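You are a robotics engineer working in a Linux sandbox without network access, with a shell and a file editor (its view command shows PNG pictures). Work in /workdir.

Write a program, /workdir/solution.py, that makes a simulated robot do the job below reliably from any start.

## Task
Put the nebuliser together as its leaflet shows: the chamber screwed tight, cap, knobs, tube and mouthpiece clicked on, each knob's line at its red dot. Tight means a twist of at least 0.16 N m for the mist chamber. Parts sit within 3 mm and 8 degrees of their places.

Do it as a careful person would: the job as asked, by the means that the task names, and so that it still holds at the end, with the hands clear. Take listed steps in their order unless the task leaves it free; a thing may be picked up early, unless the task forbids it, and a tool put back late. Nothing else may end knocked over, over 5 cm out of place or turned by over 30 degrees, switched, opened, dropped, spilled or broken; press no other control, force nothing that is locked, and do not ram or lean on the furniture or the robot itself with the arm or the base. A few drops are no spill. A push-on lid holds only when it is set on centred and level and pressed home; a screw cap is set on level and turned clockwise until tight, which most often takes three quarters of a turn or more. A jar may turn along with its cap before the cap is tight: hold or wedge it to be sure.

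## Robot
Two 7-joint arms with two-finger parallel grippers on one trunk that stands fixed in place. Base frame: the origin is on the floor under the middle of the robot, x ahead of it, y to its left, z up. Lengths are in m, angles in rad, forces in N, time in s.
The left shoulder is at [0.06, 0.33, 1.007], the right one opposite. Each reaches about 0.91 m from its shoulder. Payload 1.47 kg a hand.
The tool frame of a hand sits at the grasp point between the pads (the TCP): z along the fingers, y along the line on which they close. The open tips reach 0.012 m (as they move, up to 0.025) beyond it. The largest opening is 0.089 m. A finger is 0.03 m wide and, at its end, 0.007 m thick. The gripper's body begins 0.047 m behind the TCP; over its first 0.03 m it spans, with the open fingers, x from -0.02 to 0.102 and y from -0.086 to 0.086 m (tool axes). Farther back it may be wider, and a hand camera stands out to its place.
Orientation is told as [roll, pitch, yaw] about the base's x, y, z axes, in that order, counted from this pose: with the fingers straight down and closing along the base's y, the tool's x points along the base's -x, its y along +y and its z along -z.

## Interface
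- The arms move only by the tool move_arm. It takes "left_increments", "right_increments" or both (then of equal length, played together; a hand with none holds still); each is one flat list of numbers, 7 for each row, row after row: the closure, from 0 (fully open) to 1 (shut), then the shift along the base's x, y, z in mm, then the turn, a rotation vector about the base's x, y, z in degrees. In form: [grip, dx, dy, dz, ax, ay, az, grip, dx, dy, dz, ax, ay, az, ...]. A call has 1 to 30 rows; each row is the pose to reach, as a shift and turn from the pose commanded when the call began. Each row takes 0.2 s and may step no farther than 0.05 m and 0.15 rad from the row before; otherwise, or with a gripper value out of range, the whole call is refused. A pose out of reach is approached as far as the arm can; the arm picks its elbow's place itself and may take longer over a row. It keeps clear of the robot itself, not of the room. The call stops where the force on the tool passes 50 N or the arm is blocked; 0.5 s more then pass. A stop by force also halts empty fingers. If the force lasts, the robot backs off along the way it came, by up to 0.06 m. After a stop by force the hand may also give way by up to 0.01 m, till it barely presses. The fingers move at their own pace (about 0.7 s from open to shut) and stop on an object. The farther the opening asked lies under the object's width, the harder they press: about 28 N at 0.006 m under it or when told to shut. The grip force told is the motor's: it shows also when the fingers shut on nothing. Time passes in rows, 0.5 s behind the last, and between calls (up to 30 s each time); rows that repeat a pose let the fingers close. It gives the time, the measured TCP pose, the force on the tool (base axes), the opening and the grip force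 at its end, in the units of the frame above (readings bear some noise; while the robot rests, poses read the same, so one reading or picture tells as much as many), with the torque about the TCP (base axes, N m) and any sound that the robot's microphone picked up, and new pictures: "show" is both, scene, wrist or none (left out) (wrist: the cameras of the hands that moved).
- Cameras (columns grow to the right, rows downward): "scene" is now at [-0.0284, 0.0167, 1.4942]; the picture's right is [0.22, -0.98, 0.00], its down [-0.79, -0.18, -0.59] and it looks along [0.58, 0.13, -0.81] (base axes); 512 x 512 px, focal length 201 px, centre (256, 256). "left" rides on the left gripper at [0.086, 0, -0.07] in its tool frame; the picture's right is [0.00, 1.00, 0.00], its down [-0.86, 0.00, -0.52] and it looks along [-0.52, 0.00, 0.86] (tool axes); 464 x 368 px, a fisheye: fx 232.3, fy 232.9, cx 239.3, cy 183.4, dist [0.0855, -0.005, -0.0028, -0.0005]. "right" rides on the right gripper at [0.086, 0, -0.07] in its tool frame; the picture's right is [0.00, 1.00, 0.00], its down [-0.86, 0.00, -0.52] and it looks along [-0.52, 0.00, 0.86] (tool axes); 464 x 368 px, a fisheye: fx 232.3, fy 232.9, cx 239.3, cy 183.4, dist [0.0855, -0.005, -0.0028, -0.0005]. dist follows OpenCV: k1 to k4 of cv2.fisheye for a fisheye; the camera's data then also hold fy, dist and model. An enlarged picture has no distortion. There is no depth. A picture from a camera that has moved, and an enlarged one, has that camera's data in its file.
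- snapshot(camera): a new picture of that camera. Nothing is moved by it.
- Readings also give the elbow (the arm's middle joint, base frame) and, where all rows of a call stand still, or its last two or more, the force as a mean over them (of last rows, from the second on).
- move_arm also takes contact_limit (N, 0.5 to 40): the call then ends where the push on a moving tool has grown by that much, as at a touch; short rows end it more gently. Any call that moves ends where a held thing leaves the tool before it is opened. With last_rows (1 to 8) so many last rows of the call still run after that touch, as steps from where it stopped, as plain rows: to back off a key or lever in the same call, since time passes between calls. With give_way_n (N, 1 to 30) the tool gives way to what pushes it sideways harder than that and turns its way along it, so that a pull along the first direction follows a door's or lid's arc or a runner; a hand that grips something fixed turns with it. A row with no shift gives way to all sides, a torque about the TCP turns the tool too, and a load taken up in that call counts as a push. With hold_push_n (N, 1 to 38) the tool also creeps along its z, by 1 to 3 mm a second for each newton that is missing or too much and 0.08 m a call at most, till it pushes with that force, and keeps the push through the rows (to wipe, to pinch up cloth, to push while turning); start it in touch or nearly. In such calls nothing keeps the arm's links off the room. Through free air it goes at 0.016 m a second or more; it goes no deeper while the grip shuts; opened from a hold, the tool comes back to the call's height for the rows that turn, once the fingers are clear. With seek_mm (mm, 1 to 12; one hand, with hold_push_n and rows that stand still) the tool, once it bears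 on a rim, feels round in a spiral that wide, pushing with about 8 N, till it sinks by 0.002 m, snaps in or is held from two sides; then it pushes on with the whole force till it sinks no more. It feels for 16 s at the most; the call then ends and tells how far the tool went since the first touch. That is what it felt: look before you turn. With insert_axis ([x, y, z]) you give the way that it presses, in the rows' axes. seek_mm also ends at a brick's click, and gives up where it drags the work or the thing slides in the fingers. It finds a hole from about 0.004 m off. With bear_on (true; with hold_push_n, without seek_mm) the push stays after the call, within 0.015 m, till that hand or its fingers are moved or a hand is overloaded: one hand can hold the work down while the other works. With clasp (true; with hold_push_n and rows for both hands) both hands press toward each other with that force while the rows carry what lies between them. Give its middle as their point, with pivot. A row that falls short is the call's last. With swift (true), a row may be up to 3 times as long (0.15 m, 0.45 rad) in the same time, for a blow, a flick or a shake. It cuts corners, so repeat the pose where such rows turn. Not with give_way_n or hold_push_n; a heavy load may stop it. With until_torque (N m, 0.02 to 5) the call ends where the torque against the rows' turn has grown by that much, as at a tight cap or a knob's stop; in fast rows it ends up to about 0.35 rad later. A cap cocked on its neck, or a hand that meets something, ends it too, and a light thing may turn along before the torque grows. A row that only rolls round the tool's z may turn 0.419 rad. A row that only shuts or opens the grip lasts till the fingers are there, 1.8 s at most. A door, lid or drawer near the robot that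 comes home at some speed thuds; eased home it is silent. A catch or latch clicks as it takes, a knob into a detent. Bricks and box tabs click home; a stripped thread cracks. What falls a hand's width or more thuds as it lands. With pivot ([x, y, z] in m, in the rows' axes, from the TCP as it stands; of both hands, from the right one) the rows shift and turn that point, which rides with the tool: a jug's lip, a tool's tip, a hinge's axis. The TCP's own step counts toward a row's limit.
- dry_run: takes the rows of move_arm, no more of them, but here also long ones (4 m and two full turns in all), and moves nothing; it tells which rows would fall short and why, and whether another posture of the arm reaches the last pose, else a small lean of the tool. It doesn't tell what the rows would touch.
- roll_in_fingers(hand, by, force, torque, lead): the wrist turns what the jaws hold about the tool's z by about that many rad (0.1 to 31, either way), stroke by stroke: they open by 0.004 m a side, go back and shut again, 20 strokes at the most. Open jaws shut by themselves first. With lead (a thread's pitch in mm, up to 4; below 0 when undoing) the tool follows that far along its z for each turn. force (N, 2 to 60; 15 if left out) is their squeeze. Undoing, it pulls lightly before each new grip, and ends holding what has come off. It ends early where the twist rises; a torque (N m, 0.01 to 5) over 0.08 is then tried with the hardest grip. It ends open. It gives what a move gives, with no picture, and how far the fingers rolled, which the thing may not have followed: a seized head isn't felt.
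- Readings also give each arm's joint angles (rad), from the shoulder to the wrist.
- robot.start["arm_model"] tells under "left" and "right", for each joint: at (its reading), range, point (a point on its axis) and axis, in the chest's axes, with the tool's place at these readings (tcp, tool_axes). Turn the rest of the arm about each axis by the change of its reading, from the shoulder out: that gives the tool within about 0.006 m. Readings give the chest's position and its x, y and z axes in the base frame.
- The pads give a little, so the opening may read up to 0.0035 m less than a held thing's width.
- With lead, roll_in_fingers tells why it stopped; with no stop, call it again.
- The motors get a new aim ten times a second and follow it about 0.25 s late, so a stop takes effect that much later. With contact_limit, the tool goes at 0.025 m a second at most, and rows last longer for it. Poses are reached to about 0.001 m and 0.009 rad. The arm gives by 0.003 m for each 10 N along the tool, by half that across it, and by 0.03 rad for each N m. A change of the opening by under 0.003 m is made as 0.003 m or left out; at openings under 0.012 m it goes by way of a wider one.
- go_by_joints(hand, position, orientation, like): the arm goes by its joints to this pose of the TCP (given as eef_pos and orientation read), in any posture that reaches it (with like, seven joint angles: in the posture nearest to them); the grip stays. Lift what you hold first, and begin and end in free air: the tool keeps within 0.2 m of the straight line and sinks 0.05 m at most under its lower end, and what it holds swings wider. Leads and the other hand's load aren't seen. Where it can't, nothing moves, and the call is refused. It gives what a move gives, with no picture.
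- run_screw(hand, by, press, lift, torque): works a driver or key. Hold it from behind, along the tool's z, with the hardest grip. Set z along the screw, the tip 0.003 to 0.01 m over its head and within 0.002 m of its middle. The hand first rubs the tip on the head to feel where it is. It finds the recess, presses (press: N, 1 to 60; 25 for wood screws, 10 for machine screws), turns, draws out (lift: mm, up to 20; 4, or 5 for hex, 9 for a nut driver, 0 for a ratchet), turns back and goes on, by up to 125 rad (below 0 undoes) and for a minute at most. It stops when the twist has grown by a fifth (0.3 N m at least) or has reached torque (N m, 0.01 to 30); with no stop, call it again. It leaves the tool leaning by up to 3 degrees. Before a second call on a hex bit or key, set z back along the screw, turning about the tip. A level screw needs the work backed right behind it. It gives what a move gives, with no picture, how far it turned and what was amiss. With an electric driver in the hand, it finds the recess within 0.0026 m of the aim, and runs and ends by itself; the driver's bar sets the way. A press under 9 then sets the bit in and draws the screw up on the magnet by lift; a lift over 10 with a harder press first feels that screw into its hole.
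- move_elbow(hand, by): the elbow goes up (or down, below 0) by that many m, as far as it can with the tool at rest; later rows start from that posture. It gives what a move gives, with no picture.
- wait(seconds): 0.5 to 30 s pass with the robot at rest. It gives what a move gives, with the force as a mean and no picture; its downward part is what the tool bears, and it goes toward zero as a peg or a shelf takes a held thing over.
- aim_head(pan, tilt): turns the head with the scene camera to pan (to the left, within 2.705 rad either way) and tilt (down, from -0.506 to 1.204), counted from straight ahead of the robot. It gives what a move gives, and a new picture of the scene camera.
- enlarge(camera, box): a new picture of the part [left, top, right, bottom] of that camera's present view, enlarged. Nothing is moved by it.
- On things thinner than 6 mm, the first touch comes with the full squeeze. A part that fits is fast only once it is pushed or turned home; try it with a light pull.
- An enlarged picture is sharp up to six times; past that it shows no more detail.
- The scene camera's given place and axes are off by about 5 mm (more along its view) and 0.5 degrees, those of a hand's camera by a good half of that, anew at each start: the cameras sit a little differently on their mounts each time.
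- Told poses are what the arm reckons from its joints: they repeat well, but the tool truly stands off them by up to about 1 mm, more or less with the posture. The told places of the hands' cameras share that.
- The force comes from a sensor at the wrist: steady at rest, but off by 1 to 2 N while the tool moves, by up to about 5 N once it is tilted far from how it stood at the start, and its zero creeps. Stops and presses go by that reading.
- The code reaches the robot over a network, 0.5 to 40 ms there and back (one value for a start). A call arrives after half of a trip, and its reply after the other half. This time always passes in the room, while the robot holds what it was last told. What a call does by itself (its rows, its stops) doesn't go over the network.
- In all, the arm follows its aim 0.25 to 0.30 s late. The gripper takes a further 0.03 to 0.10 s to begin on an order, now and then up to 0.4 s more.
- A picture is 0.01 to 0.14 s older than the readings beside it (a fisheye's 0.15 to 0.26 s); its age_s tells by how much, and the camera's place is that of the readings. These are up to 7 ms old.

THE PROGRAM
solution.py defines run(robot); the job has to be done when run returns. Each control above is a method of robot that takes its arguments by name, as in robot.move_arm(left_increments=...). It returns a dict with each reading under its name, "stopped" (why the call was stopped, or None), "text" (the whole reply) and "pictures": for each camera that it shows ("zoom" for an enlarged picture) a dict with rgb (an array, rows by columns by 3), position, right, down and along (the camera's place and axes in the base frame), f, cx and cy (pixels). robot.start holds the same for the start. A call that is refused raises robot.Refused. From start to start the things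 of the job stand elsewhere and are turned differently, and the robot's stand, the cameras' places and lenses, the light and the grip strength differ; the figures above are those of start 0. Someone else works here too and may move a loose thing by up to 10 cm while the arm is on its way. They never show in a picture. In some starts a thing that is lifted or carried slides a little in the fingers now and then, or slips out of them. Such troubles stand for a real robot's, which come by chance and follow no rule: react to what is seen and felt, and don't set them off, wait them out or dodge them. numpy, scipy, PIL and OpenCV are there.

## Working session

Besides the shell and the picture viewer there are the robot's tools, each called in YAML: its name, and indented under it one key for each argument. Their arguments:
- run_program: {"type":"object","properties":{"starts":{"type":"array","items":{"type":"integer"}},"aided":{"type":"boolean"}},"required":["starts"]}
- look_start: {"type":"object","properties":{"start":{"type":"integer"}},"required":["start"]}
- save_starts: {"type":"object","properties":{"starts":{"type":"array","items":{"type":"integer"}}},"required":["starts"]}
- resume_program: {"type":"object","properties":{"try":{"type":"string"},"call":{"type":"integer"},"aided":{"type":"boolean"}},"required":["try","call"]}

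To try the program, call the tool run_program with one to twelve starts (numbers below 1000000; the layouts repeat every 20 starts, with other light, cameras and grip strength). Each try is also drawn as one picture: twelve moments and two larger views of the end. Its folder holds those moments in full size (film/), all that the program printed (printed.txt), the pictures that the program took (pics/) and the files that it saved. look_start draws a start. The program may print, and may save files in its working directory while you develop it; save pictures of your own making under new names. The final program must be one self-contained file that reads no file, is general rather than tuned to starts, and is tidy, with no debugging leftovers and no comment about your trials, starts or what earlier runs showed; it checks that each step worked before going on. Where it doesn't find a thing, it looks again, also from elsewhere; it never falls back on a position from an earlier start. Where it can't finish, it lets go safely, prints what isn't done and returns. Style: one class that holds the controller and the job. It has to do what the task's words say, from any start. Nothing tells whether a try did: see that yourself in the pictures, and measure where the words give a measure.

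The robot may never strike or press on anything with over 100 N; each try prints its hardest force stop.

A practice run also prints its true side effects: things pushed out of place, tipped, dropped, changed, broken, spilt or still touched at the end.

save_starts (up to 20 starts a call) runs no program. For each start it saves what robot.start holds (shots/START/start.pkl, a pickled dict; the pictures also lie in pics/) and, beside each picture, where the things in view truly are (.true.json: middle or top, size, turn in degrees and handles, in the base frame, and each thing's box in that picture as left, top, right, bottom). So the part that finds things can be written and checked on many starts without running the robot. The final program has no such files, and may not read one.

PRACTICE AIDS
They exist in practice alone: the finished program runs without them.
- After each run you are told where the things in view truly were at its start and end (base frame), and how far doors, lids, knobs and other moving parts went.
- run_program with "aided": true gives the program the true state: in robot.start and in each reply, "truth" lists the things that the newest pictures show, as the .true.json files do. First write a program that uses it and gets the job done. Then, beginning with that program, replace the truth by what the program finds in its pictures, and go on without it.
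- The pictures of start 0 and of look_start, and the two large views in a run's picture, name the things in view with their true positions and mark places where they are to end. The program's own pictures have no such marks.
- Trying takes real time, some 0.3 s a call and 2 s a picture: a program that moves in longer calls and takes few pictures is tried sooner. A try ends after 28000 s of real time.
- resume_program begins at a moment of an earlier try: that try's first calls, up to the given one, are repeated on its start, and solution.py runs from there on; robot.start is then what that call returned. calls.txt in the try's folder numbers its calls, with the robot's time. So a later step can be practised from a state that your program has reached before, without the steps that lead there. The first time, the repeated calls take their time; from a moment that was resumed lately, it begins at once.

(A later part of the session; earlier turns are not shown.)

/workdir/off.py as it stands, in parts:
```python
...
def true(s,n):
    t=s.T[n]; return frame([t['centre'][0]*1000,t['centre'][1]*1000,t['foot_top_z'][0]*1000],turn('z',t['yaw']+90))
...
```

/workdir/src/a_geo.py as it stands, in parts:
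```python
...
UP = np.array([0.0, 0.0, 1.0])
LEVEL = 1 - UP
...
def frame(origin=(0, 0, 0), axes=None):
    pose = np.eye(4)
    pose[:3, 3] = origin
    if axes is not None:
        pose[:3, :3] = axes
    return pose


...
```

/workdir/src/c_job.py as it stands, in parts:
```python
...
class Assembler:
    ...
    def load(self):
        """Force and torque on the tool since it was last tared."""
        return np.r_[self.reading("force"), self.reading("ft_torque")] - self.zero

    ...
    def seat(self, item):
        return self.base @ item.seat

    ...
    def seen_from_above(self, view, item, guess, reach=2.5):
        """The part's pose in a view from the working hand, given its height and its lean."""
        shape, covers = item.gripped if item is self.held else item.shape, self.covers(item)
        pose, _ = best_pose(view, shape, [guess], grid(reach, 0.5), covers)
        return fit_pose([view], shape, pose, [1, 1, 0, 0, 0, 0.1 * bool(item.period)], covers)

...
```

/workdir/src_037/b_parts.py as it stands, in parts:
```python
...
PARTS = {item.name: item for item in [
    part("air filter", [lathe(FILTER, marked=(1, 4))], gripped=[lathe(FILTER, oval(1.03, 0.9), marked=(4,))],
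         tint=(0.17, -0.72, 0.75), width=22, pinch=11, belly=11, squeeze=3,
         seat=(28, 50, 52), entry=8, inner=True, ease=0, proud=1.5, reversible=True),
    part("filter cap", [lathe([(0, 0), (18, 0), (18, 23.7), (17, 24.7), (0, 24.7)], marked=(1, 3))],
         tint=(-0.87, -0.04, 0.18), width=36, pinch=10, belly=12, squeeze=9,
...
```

run_program:
  starts: [42,45,47,48,50,54]
  aided: true

```text
start 42: the program ran to its end; ended at 1669 s after 735 calls; force stops 0; side effects: none; picture: runs/039_start42/film.png
truly, at the start (base frame, m): nebuliser base middle [0.69, 0.02, 0.785], turned -90.0 degrees; cup holder ring middle [0.595, 0.17, 0.758], turned -90.0 degrees; medicine cup middle [0.595, 0.255, 0.766], turned -90.0 degrees; green baffle middle [0.68, 0.17, 0.773], turned -90.0 degrees; air filter middle [0.68, -0.13, 0.761], turned -90.0 degrees; mist chamber middle [0.7, 0.255, 0.791], turned -90.0 degrees; ribbed tube middle [0.765, 0.175, 0.782], turned -90.0 degrees; mouthpiece middle [0.76, -0.13, 0.775], turned -90.0 degrees; filter cap middle [0.68, -0.2, 0.763], turned -90.0 degrees; mist knob middle [0.6, -0.13, 0.759], turned -90.0 degrees; timer knob middle [0.6, -0.2, 0.759], turned -90.0 degrees; plaster pack middle [0.565, 0.42, 0.748], turned -87.0 degrees; gauze pack middle [0.64, 0.415, 0.748], turned -94.0 degrees; folded green t-shirt middle [0.661, -0.425, 0.771], turned -89.0 degrees; folded green t-shirt middle [0.66, -0.434, 0.75], turned -91.0 degrees; nebuliser parts board middle [0.68, 0.02, 0.751], turned -90.0 degrees
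truly, at the end (base frame, m): nebuliser base middle [0.69, 0.02, 0.785], turned -90.0 degrees; cup holder ring middle [0.69, -0.025, 0.821], turned -95.0 degrees; medicine cup middle [0.691, -0.026, 0.822], turned -90.0 degrees; green baffle middle [0.691, -0.025, 0.832], turned -90.0 degrees; air filter middle [0.718, 0.07, 0.813], turned -84.0 degrees; mist chamber middle [0.69, -0.025, 0.843], turned -95.0 degrees; ribbed tube middle [0.69, -0.025, 0.898], turned -47.0 degrees; mouthpiece middle [0.69, -0.025, 0.939], turned 90.0 degrees; filter cap middle [0.718, 0.07, 0.816], turned -90.0 degrees; mist knob middle [0.664, 0.084, 0.812], turned -90.0 degrees; timer knob middle [0.664, 0.038, 0.812], turned -90.0 degrees; folded green t-shirt middle [0.661, -0.425, 0.771], turned -89.0 degrees; gauze pack middle [0.64, 0.415, 0.748], turned -94.0 degrees; folded green t-shirt middle [0.66, -0.434, 0.75], turned -91.0 degrees; plaster pack middle [0.565, 0.42, 0.748], turned -87.0 degrees; ointment pack middle [0.715, 0.42, 0.748], turned -88.0 degrees
Trouble: injected drop of air filter.
Trouble: injected drop of timer knob.
Trouble: injected drop of ribbed tube.
Trouble: injected drop of mouthpiece.
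The nebuliser is put together.
END t 1669.1 calls 735 fitted 10

start 45: the program ran to its end; ended at 1738 s after 724 calls; force stops 0; side effects: none; picture: runs/039_start45/film.png
truly, at the start (base frame, m): nebuliser base middle [0.69, 0.043, 0.785], turned -86.0 degrees; cup holder ring middle [0.586, 0.187, 0.758], turned -86.0 degrees; medicine cup middle [0.58, 0.272, 0.766], turned -86.0 degrees; green baffle middle [0.671, 0.192, 0.773], turned -86.0 degrees; air filter middle [0.69, -0.107, 0.761], turned -86.0 degrees; mist chamber middle [0.685, 0.278, 0.791], turned -86.0 degrees; ribbed tube middle [0.755, 0.203, 0.782], turned -86.0 degrees; mouthpiece middle [0.77, -0.102, 0.775], turned -86.0 degrees; filter cap middle [0.695, -0.177, 0.763], turned -86.0 degrees; mist knob middle [0.61, -0.112, 0.759], turned -86.0 degrees; timer knob middle [0.615, -0.182, 0.759], turned -86.0 degrees
truly, at the end (base frame, m): nebuliser base middle [0.69, 0.043, 0.785], turned -87.0 degrees; cup holder ring middle [0.693, -0.002, 0.821], turned -87.0 degrees; medicine cup middle [0.693, -0.001, 0.822], turned -178.0 degrees; green baffle middle [0.693, -0.001, 0.832], turned -83.0 degrees; air filter middle [0.715, 0.096, 0.813], turned -87.0 degrees; mist chamber middle [0.693, -0.001, 0.843], turned -87.0 degrees; ribbed tube middle [0.693, -0.001, 0.898], turned 130.0 degrees; mouthpiece middle [0.693, -0.002, 0.94], turned 93.0 degrees; filter cap middle [0.715, 0.095, 0.816], turned -83.0 degrees; mist knob middle [0.66, 0.106, 0.812], turned -85.0 degrees; timer knob middle [0.663, 0.06, 0.812], turned -86.0 degrees; folded green t-shirt middle [0.661, -0.425, 0.771], turned -89.0 degrees; gauze pack middle [0.64, 0.415,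 0.748], turned -94.0 degrees; folded green t-shirt middle [0.66, -0.433, 0.75], turned -91.0 degrees; plaster pack middle [0.565, 0.42, 0.748], turned -87.0 degrees; ointment pack middle [0.715, 0.42, 0.748], turned -88.0 degrees
Trouble: the filter cap is not where it was.
Trouble: injected drop of medicine cup.
Trouble: injected drop of green baffle.
Trouble: injected drop of ribbed tube.
Trouble: injected drop of mouthpiece.
The nebuliser is put together.
END t 1737.5 calls 724 fitted 10

start 47: the program ran to its end; ended at 2283 s after 878 calls; force stops 0; side effects: none; picture: runs/039_start47/film.png
truly, at the start (base frame, m): nebuliser base middle [0.69, 0.02, 0.785], turned -90.0 degrees; cup holder ring middle [0.595, 0.17, 0.758], turned -90.0 degrees; medicine cup middle [0.595, 0.255, 0.766], turned -90.0 degrees; green baffle middle [0.68, 0.17, 0.773], turned -90.0 degrees; air filter middle [0.68, -0.13, 0.761], turned -90.0 degrees; mist chamber middle [0.7, 0.255, 0.791], turned -90.0 degrees; ribbed tube middle [0.765, 0.175, 0.782], turned -90.0 degrees; mouthpiece middle [0.76, -0.13, 0.775], turned -90.0 degrees; filter cap middle [0.68, -0.2, 0.763], turned -90.0 degrees; mist knob middle [0.6, -0.13, 0.759], turned -90.0 degrees; timer knob middle [0.6, -0.2, 0.759], turned -90.0 degrees
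truly, at the end (base frame, m): nebuliser base middle [0.69, 0.018, 0.785], turned -91.0 degrees; cup holder ring middle [0.689, -0.027, 0.821], turned -91.0 degrees; medicine cup middle [0.69, -0.026, 0.822], turned -91.0 degrees; green baffle middle [0.69, -0.026, 0.832], turned -90.0 degrees; air filter middle [0.718, 0.068, 0.813], turned -91.0 degrees; mist chamber middle [0.689, -0.027, 0.843], turned -165.0 degrees; ribbed tube middle [0.689, -0.027, 0.898], turned 37.0 degrees; mouthpiece middle [0.689, -0.027, 0.94], turned 89.0 degrees; filter cap middle [0.719, 0.068, 0.816], turned -89.0 degrees; mist knob middle [0.665, 0.083, 0.812], turned -90.0 degrees; timer knob middle [0.664, 0.037, 0.812], turned -92.0 degrees; folded green t-shirt middle [0.661, -0.425, 0.771], turned -89.0 degrees; gauze pack middle [0.64, 0.415, 0.748], turned -94.0 degrees; folded green t-shirt middle [0.66, -0.434, 0.75], turned -91.0 degrees; plaster pack middle [0.565, 0.42, 0.748], turned -87.0 degrees; ointment pack middle [0.715, 0.42, 0.748], turned -88.0 degrees
Trouble: injected drop of timer knob.
Trouble: the fingers met something at the timer knob.
Trouble: injected drop of mist chamber.
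Trouble: injected drop of ribbed tube.
Trouble: injected drop of mouthpiece.
Trouble: the fingers met something at the mouthpiece.
The nebuliser is put together.
END t 2282.7 calls 878 fitted 10

start 48: the program ran to its end; ended at 2417 s after 951 calls; force stops 0; side effects: none; picture: runs/039_start48/film.png
truly, at the start (base frame, m): nebuliser base middle [0.689, 0.024, 0.785], turned -88.0 degrees; cup holder ring middle [0.59, 0.172, 0.758], turned -88.0 degrees; medicine cup middle [0.588, 0.257, 0.766], turned -88.0 degrees; green baffle middle [0.675, 0.174, 0.773], turned -88.0 degrees; air filter middle [0.683, -0.126, 0.761], turned -88.0 degrees; mist chamber middle [0.693, 0.259, 0.791], turned -88.0 degrees; ribbed tube middle [0.76, 0.181, 0.782], turned -88.0 degrees; mouthpiece middle [0.763, -0.124, 0.775], turned -88.0 degrees; filter cap middle [0.685, -0.196, 0.763], turned -88.0 degrees; mist knob middle [0.603, -0.128, 0.759], turned -88.0 degrees; timer knob middle [0.605, -0.198, 0.759], turned -88.0 degrees; plaster pack middle [0.565, 0.42, 0.748], turned -87.0 degrees; gauze pack middle [0.64, 0.415, 0.748], turned -94.0 degrees; nebuliser parts board middle [0.679, 0.024, 0.751], turned -88.0 degrees; ointment pack middle [0.715, 0.42, 0.748], turned -88.0 degrees
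truly, at the end (base frame, m): nebuliser base middle [0.684, 0.02, 0.785], turned -85.0 degrees; cup holder ring middle [0.687, -0.026, 0.821], turned -85.0 degrees; medicine cup middle [0.688, -0.026, 0.822], turned 138.0 degrees; green baffle middle [0.687, -0.026, 0.832], turned -82.0 degrees; mist chamber middle [0.688, -0.025, 0.843], turned -85.0 degrees; ribbed tube middle [0.688, -0.025, 0.898], turned -133.0 degrees; mouthpiece middle [0.688, -0.025, 0.939], turned -85.0 degrees; filter cap middle [0.708, 0.072, 0.816], turned -85.0 degrees; mist knob middle [0.653, 0.081, 0.812], turned -84.0 degrees; timer knob middle [0.657, 0.036, 0.812], turned -85.0 degrees; folded green t-shirt middle [0.661, -0.425, 0.771], turned -89.0 degrees; gauze pack middle [0.64, 0.415, 0.748], turned -94.0 degrees; folded green t-shirt middle [0.66, -0.434, 0.75], turned -91.0 degrees; plaster pack middle [0.565, 0.42, 0.748], turned -87.0 degrees; ointment pack middle [0.715, 0.42, 0.748], turned -88.0 degrees; wipe pack middle [0.79, 0.415, 0.748], turned -92.0 degrees
Trouble: injected drop of medicine cup.
Trouble: the fingers met something at the medicine cup.
Trouble: injected drop of green baffle.
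Trouble: injected drop of ribbed tube.
Trouble: the mist chamber is not in its place.
Trouble: the base is not where it was.
Trouble: injected drop of mouthpiece.
The nebuliser is put together.
END t 2417.4 calls 951 fitted 10

start 50: the program ran to its end; ended at 1790 s after 754 calls; force stops 0; side effects: none; picture: runs/039_start50/film.png
truly, at the start (base frame, m): nebuliser base middle [0.698, 0.036, 0.785], turned -88.0 degrees; cup holder ring middle [0.598, 0.183, 0.758], turned -88.0 degrees; medicine cup middle [0.595, 0.268, 0.766], turned -88.0 degrees; green baffle middle [0.683, 0.186, 0.773], turned -88.0 degrees; air filter middle [0.693, -0.114, 0.761], turned -88.0 degrees; mist chamber middle [0.7, 0.272, 0.791], turned -88.0 degrees; ribbed tube middle [0.768, 0.194, 0.782], turned -88.0 degrees; mouthpiece middle [0.773, -0.111, 0.775], turned -88.0 degrees; filter cap middle [0.695, -0.184, 0.763], turned -88.0 degrees; mist knob middle [0.613, -0.116, 0.759], turned -88.0 degrees; timer knob middle [0.615, -0.186, 0.759], turned -88.0 degrees; plaster pack middle [0.565, 0.42, 0.748], turned -87.0 degrees; gauze pack middle [0.64, 0.415, 0.748], turned -94.0 degrees; nebuliser parts board middle [0.688, 0.036, 0.751], turned -88.0 degrees; ointment pack middle [0.715, 0.42, 0.748], turned -88.0 degrees; folded green t-shirt middle [0.661, -0.425, 0.771], turned -89.0 degrees
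truly, at the end (base frame, m): nebuliser base middle [0.698, 0.036, 0.785], turned -89.0 degrees; cup holder ring middle [0.699, -0.01, 0.821], turned -89.0 degrees; medicine cup middle [0.699, -0.01, 0.822], turned -124.0 degrees; green baffle middle [0.699, -0.01, 0.832], turned -88.0 degrees; air filter middle [0.725, 0.087, 0.813], turned -89.0 degrees; mist chamber middle [0.699, -0.009, 0.843], turned -88.0 degrees; ribbed tube middle [0.699, -0.009, 0.898], turned -65.0 degrees; mouthpiece middle [0.699, -0.009, 0.94], turned 91.0 degrees; filter cap middle [0.725, 0.087, 0.816], turned -89.0 degrees; mist knob middle [0.671, 0.1, 0.812], turned -89.0 degrees; timer knob middle [0.672, 0.054, 0.812], turned -88.0 degrees; folded green t-shirt middle [0.661, -0.425, 0.771], turned -89.0 degrees; gauze pack middle [0.64, 0.415, 0.748], turned -94.0 degrees; folded green t-shirt middle [0.66, -0.434, 0.75], turned -91.0 degrees; plaster pack middle [0.565, 0.42, 0.748], turned -87.0 degrees; ointment pack middle [0.715, 0.42, 0.748], turned -88.0 degrees
Trouble: injected drop of timer knob.
Trouble: injected drop of medicine cup.
Trouble: injected drop of ribbed tube.
Trouble: injected drop of mouthpiece.
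The nebuliser is put together.
END t 1789.9 calls 754 fitted 10

start 54: the program ran to its end; ended at 1597 s after 727 calls; force stops 0; side effects: none; picture: runs/039_start54/film.png
truly, at the start (base frame, m): nebuliser base middle [0.684, 0.016, 0.785], turned -90.0 degrees; cup holder ring middle [0.588, 0.165, 0.758], turned -90.0 degrees; medicine cup middle [0.588, 0.25, 0.766], turned -90.0 degrees; green baffle middle [0.673, 0.166, 0.773], turned -90.0 degrees; air filter middle [0.675, -0.134, 0.761], turned -90.0 degrees; mist chamber middle [0.693, 0.251, 0.791], turned -90.0 degrees; ribbed tube middle [0.758, 0.171, 0.782], turned -90.0 degrees; mouthpiece middle [0.755, -0.134, 0.775], turned -90.0 degrees; filter cap middle [0.675, -0.204, 0.763], turned -90.0 degrees; mist knob middle [0.595, -0.135, 0.759], turned -90.0 degrees; timer knob middle [0.595, -0.205, 0.759], turned -90.0 degrees; plaster pack middle [0.565, 0.42, 0.748], turned -87.0 degrees; nebuliser parts board middle [0.674, 0.016, 0.751], turned -90.0 degrees; gauze pack middle [0.64, 0.415, 0.748], turned -94.0 degrees; folded green t-shirt middle [0.661, -0.425, 0.771], turned -89.0 degrees; ointment pack middle [0.715, 0.42, 0.748], turned -88.0 degrees
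truly, at the end (base frame, m): nebuliser base middle [0.684, 0.015, 0.785], turned -90.0 degrees; cup holder ring middle [0.684, -0.03, 0.821], turned -90.0 degrees; medicine cup middle [0.685, -0.03, 0.822], turned -90.0 degrees; green baffle middle [0.685, -0.029, 0.832], turned -89.0 degrees; mist chamber middle [0.684, -0.03, 0.843], turned -90.0 degrees; ribbed tube middle [0.684, -0.03, 0.898], turned 64.0 degrees; mouthpiece middle [0.684, -0.03, 0.939], turned -90.0 degrees; filter cap middle [0.712, 0.065, 0.816], turned -91.0 degrees; mist knob middle [0.658, 0.079, 0.812], turned -90.0 degrees; folded green t-shirt middle [0.661, -0.425, 0.771], turned -89.0 degrees; gauze pack middle [0.64, 0.415, 0.748], turned -94.0 degrees; folded green t-shirt middle [0.66, -0.434, 0.75], turned -91.0 degrees; plaster pack middle [0.565, 0.42, 0.748], turned -87.0 degrees; ointment pack middle [0.715, 0.42, 0.748], turned -88.0 degrees; wipe pack middle [0.79, 0.415, 0.748], turned -92.0 degrees; purple dish middle [0.87, -0.515, 0.751], turned -90.0 degrees
Trouble: injected drop of air filter.
Trouble: injected drop of filter cap.
Trouble: the mist knob is not where it was.
Trouble: injected drop of ribbed tube.
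Trouble: injected drop of mouthpiece.
The nebuliser is put together.
END t 1597.0 calls 727 fitted 10
```

```bash
cd /workdir && python3 - <<'E'
import pickle,glob
f=sorted(glob.glob('runs/039_start54/v*.pkl'))[-1]; T=pickle.load(open(f,'rb'))['T']
for n in ('timer knob','air filter','nebuliser base'): print(f,n,T[n]['centre'],T[n]['yaw'],T[n]['tilt'])
last=None
for f in sorted(glob.glob('runs/039_start48/v*.pkl')):
    d=pickle.load(open(f,'rb')); t=d['T'].get('nebuliser base')
    k=t and (t['centre'],t['yaw'])
    if k!=last: print(f,d['who'],k); last=k
E
grep -n "examine\|TROUBLE\|=====\|   pick" runs/039_start48/log.txt | cut -c1-170 | tail -32
```

```text
runs/039_start54/v0722.pkl timer knob [0.658, 0.033, 0.812] -90.0 0
runs/039_start54/v0722.pkl air filter [0.712, 0.065, 0.813] -90.0 0
runs/039_start54/v0722.pkl nebuliser base [0.684, 0.015, 0.785] -90.0 0
runs/039_start48/v0004.pkl prepare/prepare/spot_base/spot_base ([0.689, 0.024, 0.785], -88.0)
runs/039_start48/v0452.pkl screw_tight/look_at/look ([0.689, 0.024, 0.785], -89.0)
runs/039_start48/v0465.pkl screw_tight/look_at/look ([0.688, 0.024, 0.785], -89.0)
runs/039_start48/v0523.pkl screw_tight/look_at/look ([0.684, 0.02, 0.785], -85.0)
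runs/039_start48/v0650.pkl search/suspects/overlook/look ([0.685, 0.02, 0.785], -85.0)
runs/039_start48/v0929.pkl inspect/look_at/look ([0.684, 0.02, 0.785], -85.0)
540:===== mist chamber after call 414
544:   pick 417 mist chamber left w 60 [693.59 259.63 750.13] yaw 1.8 sl 0.0 bearing -20 tilt 20 effort 2
788:===== ribbed tube after call 569
792:   pick 572 ribbed tube left w 25 [760.11 181.01 750.13] yaw 1.8 sl 0.0 bearing -20 tilt 20 effort 2
805:!!!!! TROUBLE injected drop of ribbed tube
811:===== ribbed tube after call 586
835:   examine 624 ribbed tube [684.9   25.92 830.14] sl 139 dir -135 share 0.29 [0.669, 0.015, 0.815] 91
836:   examine 624 ribbed tube [669.1   14.82 815.02] sl 90 dir -153 share 0.81 [0.669, 0.015, 0.815] 91
844:   pick 632 ribbed tube left w 62.7 [696.94  29.22 814.69] yaw 108.1 sl 90.1 bearing -63 tilt 20 effort 84
871:   examine 658 ribbed tube [ 570.48 -176.78  773.11] sl 92 dir -150 share 0.35 [0.57, -0.178, 0.763] 91
872:   examine 658 ribbed tube [ 570.87 -176.93  762.57] sl 91 dir -150 share 0.83 [0.57, -0.178, 0.763] 91
880:   pick 666 ribbed tube right w 25 [ 598.07 -161.35  763.38] yaw -7.2 sl 90.9 bearing 30 tilt 60 effort 46
904:   examine 690 ribbed tube [ 570.22 -178.08  781.93] sl 0 dir -172 share 0.97 [0.569, -0.179, 0.782] 0
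910:   pick 696 ribbed tube right w 25 [ 570.22 -178.08  750.13] yaw -0.2 sl 0.0 bearing 20 tilt 20 effort 2
926:!!!!! TROUBLE the mist chamber is not in its place
939:===== ribbed tube after call 715
945:   examine 725 ribbed tube [ 571.37 -177.82  781.9 ] sl 0 dir -175 share 0.99 [0.571, -0.179, 0.782] 0
951:   pick 731 ribbed tube right w 25 [ 571.37 -177.82  750.13] yaw -0.3 sl 0.0 bearing 20 tilt 20 effort 2
967:!!!!! TROUBLE the base is not where it was
980:===== ribbed tube after call 750
986:   examine 760 ribbed tube [ 571.21 -178.11  781.91] sl 0 dir -179 share 0.98 [0.57, -0.179, 0.782] 0
992:   pick 766 ribbed tube right w 25 [ 571.21 -178.11  750.13] yaw -0.3 sl 0.0 bearing 20 tilt 20 effort 2
1045:===== mouthpiece after call 801
1050:   pick 805 mouthpiece right w 25.2 [ 763.69 -122.83  750.13] yaw -178.5 sl 0.0 bearing 40 tilt 20 effort 3
1064:!!!!! TROUBLE injected drop of mouthpiece
1070:===== mouthpiece after call 820
1076:   examine 830 mouthpiece [782.07 -89.01 761.39] sl 99 dir 47 share 0.95 [0.781, -0.09, 0.762] 99
1084:   pick 838 mouthpiece right w 25.2 [ 765.54 -106.51  765.08] yaw -162.9 sl 98.7 bearing 47 tilt 45 effort 73
1109:   examine 863 mouthpiece [ 573.24 -178.55  761.12] sl 99 dir -2 share 0.95 [0.572, -0.179, 0.762] 99
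1117:   pick 871 mouthpiece right w 25.2 [ 549.17 -177.85  764.76] yaw 145.5 sl 98.6 bearing -2 tilt -25 effort 47
1142:   examine 896 mouthpiece [ 571.6  -179.16  774.56] sl 0 dir -174 share 0.97 [0.571, -0.18, 0.775] 0
1149:   pick 903 mouthpiece right w 25.2 [ 571.7  -179.26  750.13] yaw 4.7 sl 0.0 bearing 50 tilt 20 effort 3
```

```bash
cd /workdir && awk 'NR>=540 && NR<=790' runs/039_start48/log.txt | grep -v "held" | sed -e 's/screw_tight/st/; s/\/play//; s/  */ /g' | cut -c1-175 | sed -n 20,165p; sed -n 911,968p runs/039_start48/log.txt | grep " fit " | cut -c1-230
```

```text
 fit 430 seen_from_above mist chamber 0.85 [690.4 -19.85 861.84] yaw 160.0 sl 0.4 step [ 0.21 -0.07 0. 0. 0. 0. ] ('TRUE', [0.689, -0.021], 0.862, 2.0, 0)
431 t1104 set_on/set_on l [691.3 -20. 913.7] yaw -20.3 sl 160.1 L [ 0.2 0. -0.6 -0.01] w 60.5 27 
432 t1105 set_on/settle l [690.5 -20.5 915.6] yaw -20.3 sl 160.1 L [ 0. 0. -0.7 0. ] w 60.5 27 
433 t1106 set_on/settle l [692. -20.4 915. ] yaw -20.3 sl 160.1 L [ 0.2 -0.4 -0.2 0.01] w 60.5 27 
434 t1107 set_on/settle l [690.7 -20.2 915.2] yaw -20.3 sl 160.1 L [-0.1 0. -0.3 0. ] w 60.5 27 
435 t1112 lower/lower l [690.8 -21.1 877. ] yaw -20.3 sl 160.1 L [ 0. 0. 0.8 -0.01] w 60.5 27 stopped in row 22 (left hand): the force on the tool changed by as much as was as
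436 t1113 yields/bear l [690.2 -20.6 877. ] yaw -20.3 sl 160.1 L [ 0.4 -0.5 3.8 -0.02] w 60.5 26 
437 t1114 yields/bear l [689.9 -20.9 876.7] yaw -20.5 sl 160.1 L [ 0.3 -0.7 7. -0.01] w 60.5 26 
438 t1116 unload/bear l [690.2 -20.5 877. ] yaw -20.3 sl 160.2 L [0.2 0.5 1. 0. ] w 60.5 27 
439 t1117 lower/lower l [690.3 -20.6 879.3] yaw -20.3 sl 160.2 L [-0.2 0.3 -0.2 -0.02] w 60.5 26 
440 t1118 lower/lower l [691.4 -20.2 879.7] yaw -20.4 sl 160.4 L [ 0. 0.1 -0.1 -0.01] w 60.5 27 
441 t1120 lower/lower l [691.6 -20.6 869.3] yaw -20.5 sl 160.4 L [ 0. 0.2 1.2 -0.01] w 60.5 27 stopped in row 8 (left hand): the force on the tool changed by as much as was as
 lowered mist chamber True gap 8.4
442 t1121 st/bear l [691.5 -20.6 869.3] yaw -20.5 sl 160.3 L [ 3. -1.3 4.6 -0.01] w 60.5 26 
443 t1124 st l [690.5 -21.2 869. ] yaw -70.1 sl 160.2 L [ 1.8 -1.7 4.8 0.04] w 60.5 27 
444 t1125 unload/bear l [690.6 -21.2 869. ] yaw -70.2 sl 160.3 L [ 1.5 -0.6 0.8 0.03] w 60.5 26 
445 t1126 st/unload l [690.7 -21.2 869. ] yaw -70.3 sl 160.3 L [-2.2 0.8 1. 0.01] w 60.5 27 
446 t1128 st/unload l [690.1 -21.2 869.2] yaw -70.3 sl 160.3 L [ 1.2 -2.6 0.4 0.01] w 60.5 26 
447 t1129 st/unload l [689.4 -21.3 869.4] yaw -70.4 sl 160.2 L [-0.9 0.4 1.5 -0.01] w 60.5 26 
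448 t1130 st/unload l [689.9 -21.3 869.2] yaw -70.4 sl 160.3 L [-1. 0. 1.1 0. ] w 60.5 26 
449 t1131 st/unload l [689.4 -21.3 869.4] yaw -70.4 sl 160.2 L [-0.1 -0.7 0.9 0.02] w 60.5 26 
450 t1132 st l [690.2 -21.6 869.3] yaw -70.6 sl 160.4 L [-0.1 0.1 0. 0.01] w 72.4 0 
451 t1136 st l [689. -20.8 863.2] yaw 10.0 sl 152.9 L [ 0. -0.2 0.3 0.02] w 72.4 0 
 fit 452 seen_from_above mist chamber 0.65 [691.44 -19.91 810.63] yaw 110.2 sl 0.5 step [-0.26 0.1 0. 0. 0. 0. ] ('TRUE', [0.69, -0.021], 0.811, -48.0, 0)
453 t1138 st/settle l [690. -19.6 863.2] yaw 10.0 sl 152.9 L [0.3 0. 0.2 0.01] w 72.4 0 
454 t1138 st/settle l [689.9 -20.6 863.2] yaw 10.0 sl 152.9 L [ 0.1 -0.1 0.5 0.01] w 72.4 0 
455 t1140 st/grip l [689.9 -20.1 863.4] yaw 10.0 sl 152.9 L [-0.7 1.7 0.2 0. ] w 59.6 24 
456 t1142 st/bear l [689.9 -20.1 863.3] yaw 10.0 sl 152.9 L [2.3 0.2 5.8 0.02] w 59.6 23 
457 t1145 st l [690.2 -19.7 863. ] yaw -70.0 sl 152.7 L [ 1.6 -0.8 4.3 0.01] w 59.6 23 
458 t1147 unload/bear l [690.1 -19.7 863. ] yaw -70.0 sl 152.7 L [ 1.9 -1.4 1. 0.01] w 59.6 22 
459 t1148 st/unload l [690.2 -19.7 863. ] yaw -70.0 sl 152.7 L [-1.6 -1.2 2.4 -0.02] w 59.6 24 
460 t1149 unload/bear l [690.2 -19.7 863. ] yaw -70.0 sl 152.8 L [-0.8 -2.3 0.2 -0.03] w 59.6 24 
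461 t1150 st/unload l [690.3 -19.7 863. ] yaw -70.0 sl 152.8 L [-2.7 -0.4 0.1 -0.04] w 59.6 23 
462 t1152 st/unload l [690.1 -19.7 863.1] yaw -70.0 sl 152.8 L [ 0.4 -0.2 -1.9 -0.02] w 59.6 23 
463 t1154 st l [690.3 -20.5 864. ] yaw -70.5 sl 152.9 L [-0.2 0. 0.1 0. ] w 71.5 0 
464 t1158 st l [689. -19.8 863.7] yaw 10.2 sl 153.0 L [-0.1 -0.3 0. 0.02] w 71.5 0 
 fit 465 seen_from_above mist chamber 0.48 [691.72 -20.59 810.34] yaw 30.1 sl 0.6 step [-0.23 -0.25 0. 0. 0. 0. ] ('TRUE', [0.69, -0.021], 0.81, 232.0, 0)
466 t1159 st/settle l [690.5 -20.5 862.8] yaw 10.2 sl 153.0 L [-0.3 -0.1 -0.3 0.01] w 71.5 0 
467 t1160 st/grip l [690.6 -20.2 863.1] yaw 10.2 sl 152.9 L [0.2 2.2 1.3 0.02] w 60.1 27 
468 t1162 st/bear l [690.5 -20.2 863.1] yaw 10.2 sl 152.9 L [2.8 1.2 2.6 0.03] w 60.1 27 
469 t1165 st l [690.6 -20.7 862.8] yaw -69.6 sl 152.8 L [-1.2 -0.6 2.6 0. ] w 60.1 27 
470 t1166 unload/bear l [690.6 -20.7 862.8] yaw -69.6 sl 152.8 L [-0.5 -2.4 0.2 -0.02] w 60.1 27 
471 t1168 st/unload l [690.6 -20.7 862.8] yaw -69.5 sl 152.9 L [-2.5 0.2 0. -0.04] w 60.1 26 
472 t1170 st/unload l [690.5 -20.7 862.9] yaw -69.5 sl 152.9 L [ 0.8 0.4 -1.5 -0.06] w 60.1 27 
473 t1171 st l [691. -20.1 864.1] yaw -69.9 sl 153.0 L [ 0.2 0.4 0.1 -0.03] w 71.9 0 
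474 t1175 st l [689.9 -21.2 863.4] yaw 9.9 sl 153.0 L [ 0.1 0.4 0. -0.03] w 72.4 0 
 fit 475 seen_from_above mist chamber 0.60 [689.74 -20.35 810.14] yaw -49.9 sl 1.1 step [-0.18 0.17 0. 0. 0. 0. ] ('TRUE', [0.69, -0.021], 0.809, 152.0, 0)
476 t1176 st/settle l [688.2 -20.9 863.2] yaw 9.9 sl 153.0 L [ 0.2 0.2 0.1 -0.01] w 72.4 0 
477 t1178 st/grip l [688.6 -20.5 863.5] yaw 9.9 sl 153.0 L [-0.6 1.8 1. -0.02] w 60.1 25 
478 t1179 st/bear l [688.6 -20.5 863.5] yaw 9.9 sl 152.9 L [ 1.9 0.7 3. -0.01] w 60.1 24 
479 t1183 st l [689.6 -18.4 863. ] yaw -69.7 sl 152.6 L [3.2 0.5 2.7 0.02] w 60.1 25 
480 t1184 unload/bear l [689.7 -18.5 863. ] yaw -69.8 sl 152.7 L [1.9 2.1 0.2 0.02] w 60.1 25 
481 t1185 st/unload l [689.8 -18.5 863. ] yaw -69.8 sl 152.8 L [-0.5 1.6 -0.1 -0.01] w 60.1 25 
482 t1186 st/unload l [689.8 -18.5 863. ] yaw -69.7 sl 152.8 L [-2.3 1.1 -0.1 -0.02] w 60.1 25 
483 t1187 st/unload l [689.7 -18.5 863.1] yaw -69.8 sl 152.8 L [ 0.9 -2.3 0.1 -0.03] w 60.1 24 
484 t1189 st/unload l [689.6 -18.5 863.1] yaw -69.8 sl 152.8 L [ 1. -0.1 -1.4 -0.04] w 60.1 24 
485 t1190 st/unload l [689.6 -18.5 863.1] yaw -69.8 sl 152.8 L [ 0.4 0.8 -2.7 -0.04] w 60.1 25 
486 t1192 st l [690.2 -17.7 864.1] yaw -70.1 sl 152.9 L [-0.3 0.2 0. 0. ] w 71.9 0 
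487 t1196 st l [687.9 -21.2 863. ] yaw 9.7 sl 152.9 L [-0.1 -0.1 -0.1 0.01] w 71.9 0 
 fit 488 seen_from_above mist chamber 0.26 [691.51 -19.76 809.75] yaw -129.7 sl 1.0 step [-0.18 0.11 0. 0. 0. 0. ] ('TRUE', [0.69, -0.021], 0.808, 71.0, 0)
489 t1197 st/settle l [687.8 -20.1 863.4] yaw 9.7 sl 152.9 L [0.1 0.1 0.1 0. ] w 71.9 0 
490 t1199 st/grip l [687.7 -20.5 863.6] yaw 9.7 sl 152.8 L [ 0.1 -1.3 0.5 0.01] w 60.1 25 
491 t1200 st/bear l [687.7 -20.5 863.7] yaw 9.7 sl 152.8 L [ 1.5 -1.2 2.9 0. ] w 60.1 26 
492 t1204 st l [689.5 -18. 863.2] yaw -69.9 sl 153.0 L [ 1.4 -0.2 3.4 0.03] w 60.1 25 
493 t1205 unload/bear l [689.3 -17.9 863.3] yaw -69.9 sl 153.0 L [ 2.5 -0.9 0.2 0.01] w 60.1 25 
494 t1206 st/unload l [689.5 -18. 863.3] yaw -69.9 sl 153.0 L [-1.8 0.3 -0.1 0.01] w 60.1 26 
495 t1208 st/unload l [689.4 -18. 863.3] yaw -69.9 sl 153.0 L [ 0.8 -0.1 -1.9 -0.01] w 60.1 25 
496 t1210 st l [689.6 -18.4 864.7] yaw -70.2 sl 152.8 L [-0.2 0.5 -0.1 -0.02] w 71.9 0 
497 t1214 st l [688. -20.5 862.8] yaw 10.0 sl 153.2 L [-0.2 0. -0.2 -0.01] w 71.9 0 
 fit 498 seen_from_above mist chamber 0.22 [692.45 -18.75 809.44] yaw 150.5 sl 1.0 step [-0.08 -0.01 0. 0. 0. 0. ] ('TRUE', [0.689, -0.021], 0.807, -8.0, 0)
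499 t1215 st/settle l [687.9 -19.1 864. ] yaw 10.0 sl 153.2 L [ 0.1 -0.2 -0.2 0.01] w 71.9 0 
500 t1216 st/settle l [689. -20.4 862.7] yaw 10.0 sl 153.2 L [ 0. -0.4 -0.3 0.01] w 71.9 0 
501 t1217 st/settle l [688.9 -20.4 862.7] yaw 10.0 sl 153.2 L [-0.1 -0.4 -0.2 0.02] w 71.9 0 
502 t1218 st/settle l [687.8 -19.5 863.7] yaw 10.0 sl 153.2 L [-0.2 0.3 -0.2 -0.03] w 71.9 0 
503 t1220 st/grip l [687.5 -20.4 864.3] yaw 10.0 sl 153.2 L [ 0.9 -2.8 0.5 -0. ] w 60.1 26 
504 t1221 st/bear l [687.5 -20.4 864.3] yaw 9.9 sl 153.2 L [-0.5 -1.7 3.7 0.02] w 60.1 25 
505 t1224 st l [688.9 -17.8 864. ] yaw -70.0 sl 152.7 L [ 3.3 -4.1 3.7 0.05] w 60.1 26 
506 t1226 unload/bear l [689.3 -17.9 863.9] yaw -70.0 sl 152.8 L [-2.1 -0.9 0. 0.03] w 60.1 26 
507 t1228 st/unload l [689.2 -17.9 864. ] yaw -70.0 sl 152.9 L [ 0.5 -0.3 -1.7 0.01] w 60.1 26 
508 t1230 st l [690.2 -18.4 865.5] yaw -70.3 sl 153.2 L [-0.1 -0.1 0.2 0.02] w 71.9 0 
509 t1234 st l [687.7 -19.6 863.4] yaw 9.7 sl 152.8 L [ 0. -0.2 0. -0. ] w 71.9 0 
 fit 510 seen_from_above mist chamber 0.43 [688.38 -22.67 809.15] yaw 70.4 sl 1.1 step [ 0.09 -0.1 0. 0. 0. 0. ] ('TRUE', [0.689, -0.021], 0.806, -88.0, 0)
511 t1235 st/settle l [686.7 -22.5 862.4] yaw 9.7 sl 152.8 L [-0.1 -0.4 -0.1 0.02] w 71.9 0 
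512 t1236 st/settle l [686.4 -22.5 863.4] yaw 9.7 sl 152.8 L [ 0. -0.2 0.3 0.01] w 72.4 0 
513 t1237 st/settle l [686.5 -23.6 863.2] yaw 9.7 sl 152.8 L [ 0.2 -0.3 0.3 0.02] w 71.9 0 
514 t1238 st/grip l [687.4 -20.7 864.2] yaw 9.8 sl 152.7 L [-0.7 3.4 1.7 -0.01] w 59.2 23 
515 t1239 st/bear l [687.4 -20.7 864.2] yaw 9.8 sl 152.7 L [-0.4 2.8 2.4 0.01] w 59.2 23 
516 t1243 st l [687.9 -21.4 863.8] yaw -70.0 sl 152.9 L [-5.2 4.9 3.6 0.01] w 59.2 23 
517 t1244 unload/bear l [687.9 -21.5 863.8] yaw -70.0 sl 153.0 L [-4.9 5. 0.1 0.02] w 59.2 23 
518 t1246 st/unload l [687.8 -21.5 863.9] yaw -70.0 sl 152.9 L [ 1. 0.3 -4.4 -0.01] w 59.2 23 
519 t1247 st/unload l [687.9 -21.5 863.8] yaw -70.0 sl 152.9 L [-2.2 1.5 -5.4 -0.02] w 59.2 23 
520 t1248 st/unload l [687.9 -21.5 863.8] yaw -70.0 sl 152.9 L [ 0. 0.7 -6.2 -0.02] w 59.2 23 
521 t1249 st l [688.1 -21.5 864.2] yaw -70.0 sl 152.9 L [ 0. 0.1 -0.2 -0.02] w 71.5 0 
522 t1253 st l [686.6 -22.9 865.5] yaw 9.8 sl 152.7 L [-0.1 0.2 -0.2 -0.02] w 71.5 0 
 fit 523 seen_from_above mist chamber 0.56 [687.4 -25.31 808.77] yaw -9.5 sl 1.2 step [ 0.19 -0.03 0. 0. 0. 0. ] ('TRUE', [0.688, -0.025], 0.806, 188.0, 0)
524 t1254 st/settle l [684.9 -25.1 863. ] yaw 9.8 sl 152.7 L [ 0.1 0.3 -0.3 -0.02] w 71.5 0 
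525 t1256 st/settle l [686.1 -25.9 862.9] yaw 9.8 sl 152.7 L [ 0.2 0.2 -0.4 -0.01] w 71.5 0 
526 t1257 st/grip l [686.4 -24.2 863.6] yaw 9.8 sl 152.6 L [-0.8 2.5 1.4 0. ] w 60.5 27 
527 t1258 st/bear l [686.4 -24.2 863.6] yaw 9.8 sl 152.6 L [0.8 2.2 2.5 0.01] w 60.5 27 
528 t1262 st l [688. -22.3 863.1] yaw -70.0 sl 152.8 L [-0.8 6.7 2.9 0. ] w 60.5 27 
529 t1263 unload/bear l [688. -22.3 863.1] yaw -70.1 sl 152.8 L [0.8 4.3 0. 0.01] w 60.5 27 
530 t1264 st/unload l [687.9 -22.4 863.2] yaw -70.1 sl 152.8 L [1.6 2.9 0.1 0.03] w 60.5 27 
531 t1266 st/unload l [688. -22.4 863.1] yaw -70.2 sl 152.8 L [0.4 2.5 0.3 0.03] w 60.5 27 
532 t1268 st/unload l [688. -22.3 863.2] yaw -70.2 sl 152.7 L [-2.3 -2.5 -0.9 0. ] w 60.5 27 
533 t1269 st/unload l [688.2 -22.2 863.2] yaw -70.0 sl 152.7 L [-1. -2.6 -3.4 0.03] w 60.5 27 
534 t1270 st/unload l [688.3 -22.1 863.2] yaw -70.0 sl 152.7 L [-0.1 -1.1 -5. 0.04] w 60.5 27 
535 t1272 st l [687.5 -23.1 862.1] yaw -70.2 sl 152.6 L [-0.2 -0.1 -0.1 0. ] w 72.4 0 
536 t1276 st l [685.9 -25.5 866.4] yaw 9.7 sl 153.2 L [-0.3 -0.3 -0.1 0. ] w 72.4 0 
 fit 537 seen_from_above mist chamber 0.37 [686.46 -24.22 808.37] yaw -89.4 sl 1.4 step [0.28 0.07 0. 0. 0. 0. ] ('TRUE', [0.689, -0.025], 0.805, 107.0, 0)
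538 t1277 st/settle l [685. -24.7 863.2] yaw 9.7 sl 153.2 L [-0.2 0.1 0.1 -0.02] w 72.4 0 
539 t1279 st/grip l [685. -24.9 863.3] yaw 9.7 sl 153.1 L [ 0. -0.9 -0.2 0. ] w 60.1 25 
540 t1280 st/bear l [684.9 -24.9 863.3] yaw 9.7 sl 153.1 L [ 1.7 -1.5 2.7 -0.01] w 60.1 24 
541 t1284 st l [687.7 -20.2 863. ] yaw -69.8 sl 153.1 L [1.8 1.4 3.8 0.13] w 60.1 24 
542 t1285 unload/bear l [687.4 -20.2 863.2] yaw -70.1 sl 153.0 L [ 2.6 0.6 -0.2 0.14] w 60.1 25 
543 t1286 st/unload l [687.7 -20.2 863.1] yaw -70.1 sl 153.0 L [ 1. 2. -0.1 0.11] w 60.1 24 
544 t1287 st/unload l [687.7 -20.2 863.1] yaw -70.1 sl 153.0 L [ 0.9 2.4 -0.3 0.07] w 60.1 24 
545 t1289 st/unload l [687.7 -20.1 863.1] yaw -70.2 sl 153.0 L [0.9 2. 0.1 0.08] w 60.1 24 
546 t1290 st/unload l [687.6 -20.1 863.1] yaw -70.3 sl 152.9 L [ 1. 0.6 -0.2 0.09] w 60.1 24 
547 t1291 st/unload l [687.7 -20.1 863.1] yaw -70.3 sl 153.0 L [-2.4 0.8 -0.1 0.09] w 60.1 24 
548 t1292 st l [688.9 -20.4 864.7] yaw -70.6 sl 153.0 L [-0.1 -0.3 -0.1 0.02] w 71.9 0 
549 t1296 st l [684.4 -24.5 863.2] yaw 10.0 sl 153.0 L [ 0. -0.2 0. 0.02] w 71.9 0 
 fit 550 seen_from_above mist chamber 0.45 [687.64 -23.64 808.17] yaw -169.6 sl 1.2 step [ 0.32 -0.05 0. 0. 0. 0. ] ('TRUE', [0.688, -0.025], 0.804, 27.0, 0)
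551 t1297 st/settle l [685.3 -23.4 862.2] yaw 10.0 sl 153.1 L [ 0.1 -0.3 0. 0.03] w 71.9 0 
552 t1298 st/settle l [686.5 -24.4 862.9] yaw 10.0 sl 153.1 L [-0.1 -0.2 0.2 0.02] w 71.9 0 
553 t1299 st/settle l [685.3 -24.5 864.3] yaw 10.0 sl 153.0 L [ 0.4 -0.1 -0.2 0.02] w 71.9 0 
554 t1300 st/settle l [686.1 -23.3 863.1] yaw 10.0 sl 153.1 L [-0.2 -0.2 -0.1 0.01] w 71.9 0 
555 t1301 st/grip l [686.2 -24.9 863.7] yaw 10.0 sl 153.0 L [ 0.5 -2.8 0.6 0.02] w 60.1 26 
556 t1302 st/bear l [686.2 -24.9 863.7] yaw 10.0 sl 153.0 L [-0.5 -1.8 3.9 0.02] w 60.1 26 
557 t1304 st l [686.2 -24.4 863.6] yaw -0.4 sl 152.9 L [ 0.4 -0.8 0.5 -0.21] w 60.1 26 stopped in row 3 (left hand): the torque grew by the amount asked; the commanded pose is
558 t1305 st l [686.3 -24.2 864. ] yaw -1.4 sl 152.9 L [ 0.3 -1.4 0.3 0.24] w 60.1 26 
559 t1306 st l [686.3 -24.1 863.9] yaw -3.4 sl 152.9 L [ 0.4 -0.8 -0.1 0.25] w 60.1 25 
560 t1307 st l [686.4 -24. 863.9] yaw -5.4 sl 152.9 L [ 0. -1. 0.1 0.28] w 60.1 26 
561 t1308 st l [686.4 -23.9 863.9] yaw -7.5 sl 152.9 L [ 0.1 -0.9 0.2 0.28] w 60.1 26 
562 t1310 st l [686.4 -23.8 863.9] yaw -9.6 sl 152.9 L [ 0.2 -0.8 -0.2 0.27] w 60.1 25 
563 t1311 st l [686.5 -23.7 863.9] yaw -11.4 sl 153.0 L [ 0.1 -0.9 0.2 0.29] w 60.1 26 
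564 t1312 st l [686.1 -23.7 863.7] yaw -12.2 sl 153.0 L [-1.3 1.2 0.1 0.79] w 60.1 25 
565 t1313 st l [686.2 -23.7 863.7] yaw -12.3 sl 153.0 L [-0.3 0.7 0. 0.31] w 60.1 26 
566 t1314 release l [686.1 -24.2 864. ] yaw -12.6 sl 152.9 L [-0.1 0.1 0.2 0. ] w 71.9 0 
567 t1316 release l [685.9 -24.4 939.2] yaw -12.7 sl 152.9 L [ 0.3 -0.1 0. 0.01] w 71.9 0 
 fit 568 seen_from_side mist chamber 0.90 [688.94 -24.56 802.81] yaw 1.8 sl 0.1 step [ 0.01 -0. 0.18 -0.02 -0.09 0. ] ('TRUE', [0.688, -0.025], 0.803, 5.0, 0)
 fit 569 seen_from_above mist chamber 0.94 [688.67 -24.34 802.13] yaw 1.8 sl 0.0 step [ 0.06 -0.12 0. 0. 0. 0. ] ('TRUE', [0.688, -0.025], 0.803, 5.0, 0)
===== ribbed tube after call 569
570 t1320 hover/travel l [704.3 181.5 954.5] yaw 0.1 sl 160.0 L [ 0. -0.3 0.4 0.02] w 88.9 0 
 survey {'ribbed tube': [760.0, 181.0, 0]}
   fit 698 measure ribbed tube 0.98 [ 570.17 -178.28  750.13] yaw -0.2 sl 0.0 step [-0.05 -0.21  0.    0.    0.    0.  ] ('TRUE', [0.569, -0.179], 0.751, -44.0, 0)
   fit 702 seen_from_above ribbed tube 0.94 [ 569.98 -178.25  750.13] yaw -160.0 sl 0.0 step [0.31 0.03 0.   0.   0.   0.  ] ('TRUE', [0.569, -0.179], 0.751, -44.0, 0)
   fit 705 match_base nebuliser base 0.56 [679.99  22.02 746.15] yaw 0.3 sl 0.0 step [ 0.37  0.18 -0.04  0.    0.    0.42] ('TRUE', [0.685, 0.02], 0.751, 5.0, 0)
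   fit 706 seen_from_above mist chamber 0.23 [682.78 -25.2  802.13] yaw 0.3 sl 0.0 step [0.15 0.2  0.   0.   0.   0.  ] ('TRUE', [0.688, -0.025], 0.803, 5.0, 0)
   fit 733 measure ribbed tube 0.97 [ 571.43 -178.06  750.13] yaw -0.3 sl 0.0 step [ 0.06 -0.24  0.    0.    0.    0.  ] ('TRUE', [0.571, -0.179], 0.751, -44.0, 0)
   fit 737 seen_from_above ribbed tube 0.95 [ 570.92 -178.07  750.13] yaw -160.0 sl 0.0 step [-0.01 -0.01  0.    0.    0.    0.  ] ('TRUE', [0.57, -0.179], 0.751, -43.0, 0)
   fit 740 match_base nebuliser base 0.47 [680.94  18.39 754.9 ] yaw 0.4 sl 0.0 step [ 0.43 -0.33  0.83  0.    0.    0.38] ('TRUE', [0.685, 0.02], 0.751, 5.0, 0)
   fit 741 find_base nebuliser base 0.91 [685.24  21.08 750.13] yaw 4.8 sl 0.0 step [0.85 0.98 0.   0.   0.   0.48] ('TRUE', [0.685, 0.02], 0.751, 5.0, 0)
```

```bash
cd /workdir && cat > w6.py <<'E'
from off import *
from multiprocessing import Pool
cv2.setNumThreads(1)
item=PARTS['mist chamber']
def one(f):
    if 'screw_tight' not in pickle.load(open(f,'rb'))['who']: return
    s=load(f); t=true(s,item.name)
    old,so=s.seen_from_above(s.view,item,s.left_at)
    R=[s.seen_from_above(s.view,item,frame(s.left_at[:3,3]*LEVEL+UP*(s.seat(item)[2,3]+h))) for h in range(item.proud+2)]
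    new,sn=max(R,key=lambda r:r[1])
    return f[5:],'old',(old-t)[:3,3].round(1),'%.2f'%so,'new',(new-t)[:3,3].round(1),'%.2f'%sn
with Pool(2) as p:
    for r in p.imap(one,sorted(glob.glob('runs/039_start4[578]/v*.pkl')+glob.glob('runs/039_start50/v*.pkl'))):
        if r: print(*r)
E
OMP_NUM_THREADS=1 OPENBLAS_NUM_THREADS=1 timeout 570 python3 w6.py
```

```text
039_start45/v0413.pkl old [0.6 0.5 0.3] 0.89 new [0.3 0.5 0.5] 0.89
039_start45/v0424.pkl old [0.3 0.3 0.5] 0.89 new [-0.3  0.4 -0.5] 0.89
039_start45/v0432.pkl old [-0.   0.4  0.9] 0.87 new [0.  0.5 0.5] 0.91
039_start45/v0443.pkl old [0.1 0.5 0.8] 0.88 new [0.1 0.3 0.5] 0.91
039_start45/v0454.pkl old [0.1 0.6 0.9] 0.91 new [-0.2  0.5  0.5] 0.90
039_start45/v0465.pkl old [0.3 0.3 0.1] 0.89 new [-0.1  0.7 -0.5] 0.92
039_start45/v0476.pkl old [-0.2 -0.8  0.3] 0.86 new [-0.3 -0.6 -0.5] 0.89
039_start45/v0488.pkl old [-0.4  0.6  0.3] 0.86 new [-0.4  0.5 -0.5] 0.89
039_start45/v0496.pkl old [-0.1 -0.1  0.2] 0.91 new [-0.5 -0.3 -0.5] 0.89
039_start47/v0453.pkl old [-1.   0.1  0.2] 0.91 new [-0.6  0.   0.1] 0.89
039_start47/v0465.pkl old [-0.3 -0.1 -0.3] 0.85 new [ 0.1 -0.3  0.1] 0.95
039_start47/v0474.pkl old [ 0.5 -0.5 -0.6] 0.72 new [ 0.3 -0.4  0.1] 0.95
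039_start47/v0489.pkl old [ 0.2 -1.6 -1.7] 0.72 new [ 0.1 -0.7 -0.9] 0.93
039_start47/v0502.pkl old [-0.9 -1.6 -1.9] 0.73 new [ 0.  -0.9 -0.9] 0.92
039_start47/v0515.pkl old [-2.  -1.2 -2.4] 0.68 new [-0.6 -0.6  0.1] 0.92
039_start47/v0528.pkl old [-0.1  0.7 -2.6] 0.46 new [ 0.1 -0.5  0.1] 0.94
039_start47/v0542.pkl old [-0.3  0.7 -2.8] 0.58 new [-0.8 -0.1  0.1] 0.93
039_start47/v0555.pkl old [-0.2 -2.6 -2.9] 0.64 new [ 0.1 -0.2  0.1] 0.91
039_start48/v0452.pkl old [ 1.4  1.1 -0.4] 0.65 new [-0.   0.8 -1.9] 0.91
039_start48/v0465.pkl old [1.7 0.4 0.3] 0.48 new [-0.   0.8 -1.9] 0.95
039_start48/v0475.pkl old [-0.3  0.6  1.1] 0.60 new [-0.2  0.7 -1.9] 0.88
039_start48/v0488.pkl old [1.5 1.2 1.7] 0.26 new [ 0.   0.7 -0.9] 0.92
039_start48/v0498.pkl old [3.5 2.2 2.4] 0.22 new [ 1.1  0.6 -0.9] 0.91
039_start48/v0510.pkl old [-0.6 -1.7  3.2] 0.43 new [ 0.7  0.7 -0.9] 0.93
039_start48/v0523.pkl old [-0.6 -0.3  2.8] 0.56 new [ 0.3  1.  -1.9] 0.94
039_start48/v0537.pkl old [-2.5  0.8  3.4] 0.37 new [-0.   0.6 -1.9] 0.92
039_start48/v0550.pkl old [-0.4  1.4  4.2] 0.45 new [ 0.8  0.5 -1.9] 0.93
039_start50/v0412.pkl old [0.2 0.6 0.5] 0.74 new [ 0.1 -0.  -0.5] 0.92
039_start50/v0425.pkl old [1.2 0.6 0.9] 0.79 new [0.5 0.2 0.5] 0.91
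039_start50/v0438.pkl old [ 1.4 -0.5  1.4] 0.51 new [ 0.2 -0.1  0.5] 0.90
039_start50/v0454.pkl old [ 0.4 -0.6  2.1] 0.50 new [0.2 0.1 0.5] 0.90
039_start50/v0465.pkl old [1.2 0.9 2.7] 0.41 new [0.2 0.1 0.5] 0.93
039_start50/v0478.pkl old [2.  0.8 2.1] 0.41 new [ 0.  -0.2 -0.5] 0.92
039_start50/v0490.pkl old [2.5 0.5 2.6] 0.27 new [-0.2 -0.3 -0.5] 0.91
039_start50/v0501.pkl old [1.9 0.7 3.1] 0.34 new [-0.1 -0.  -0.5] 0.90
039_start50/v0512.pkl old [-2.1 -0.2  3.7] 0.43 new [ 0.  -0.2 -0.5] 0.91
```

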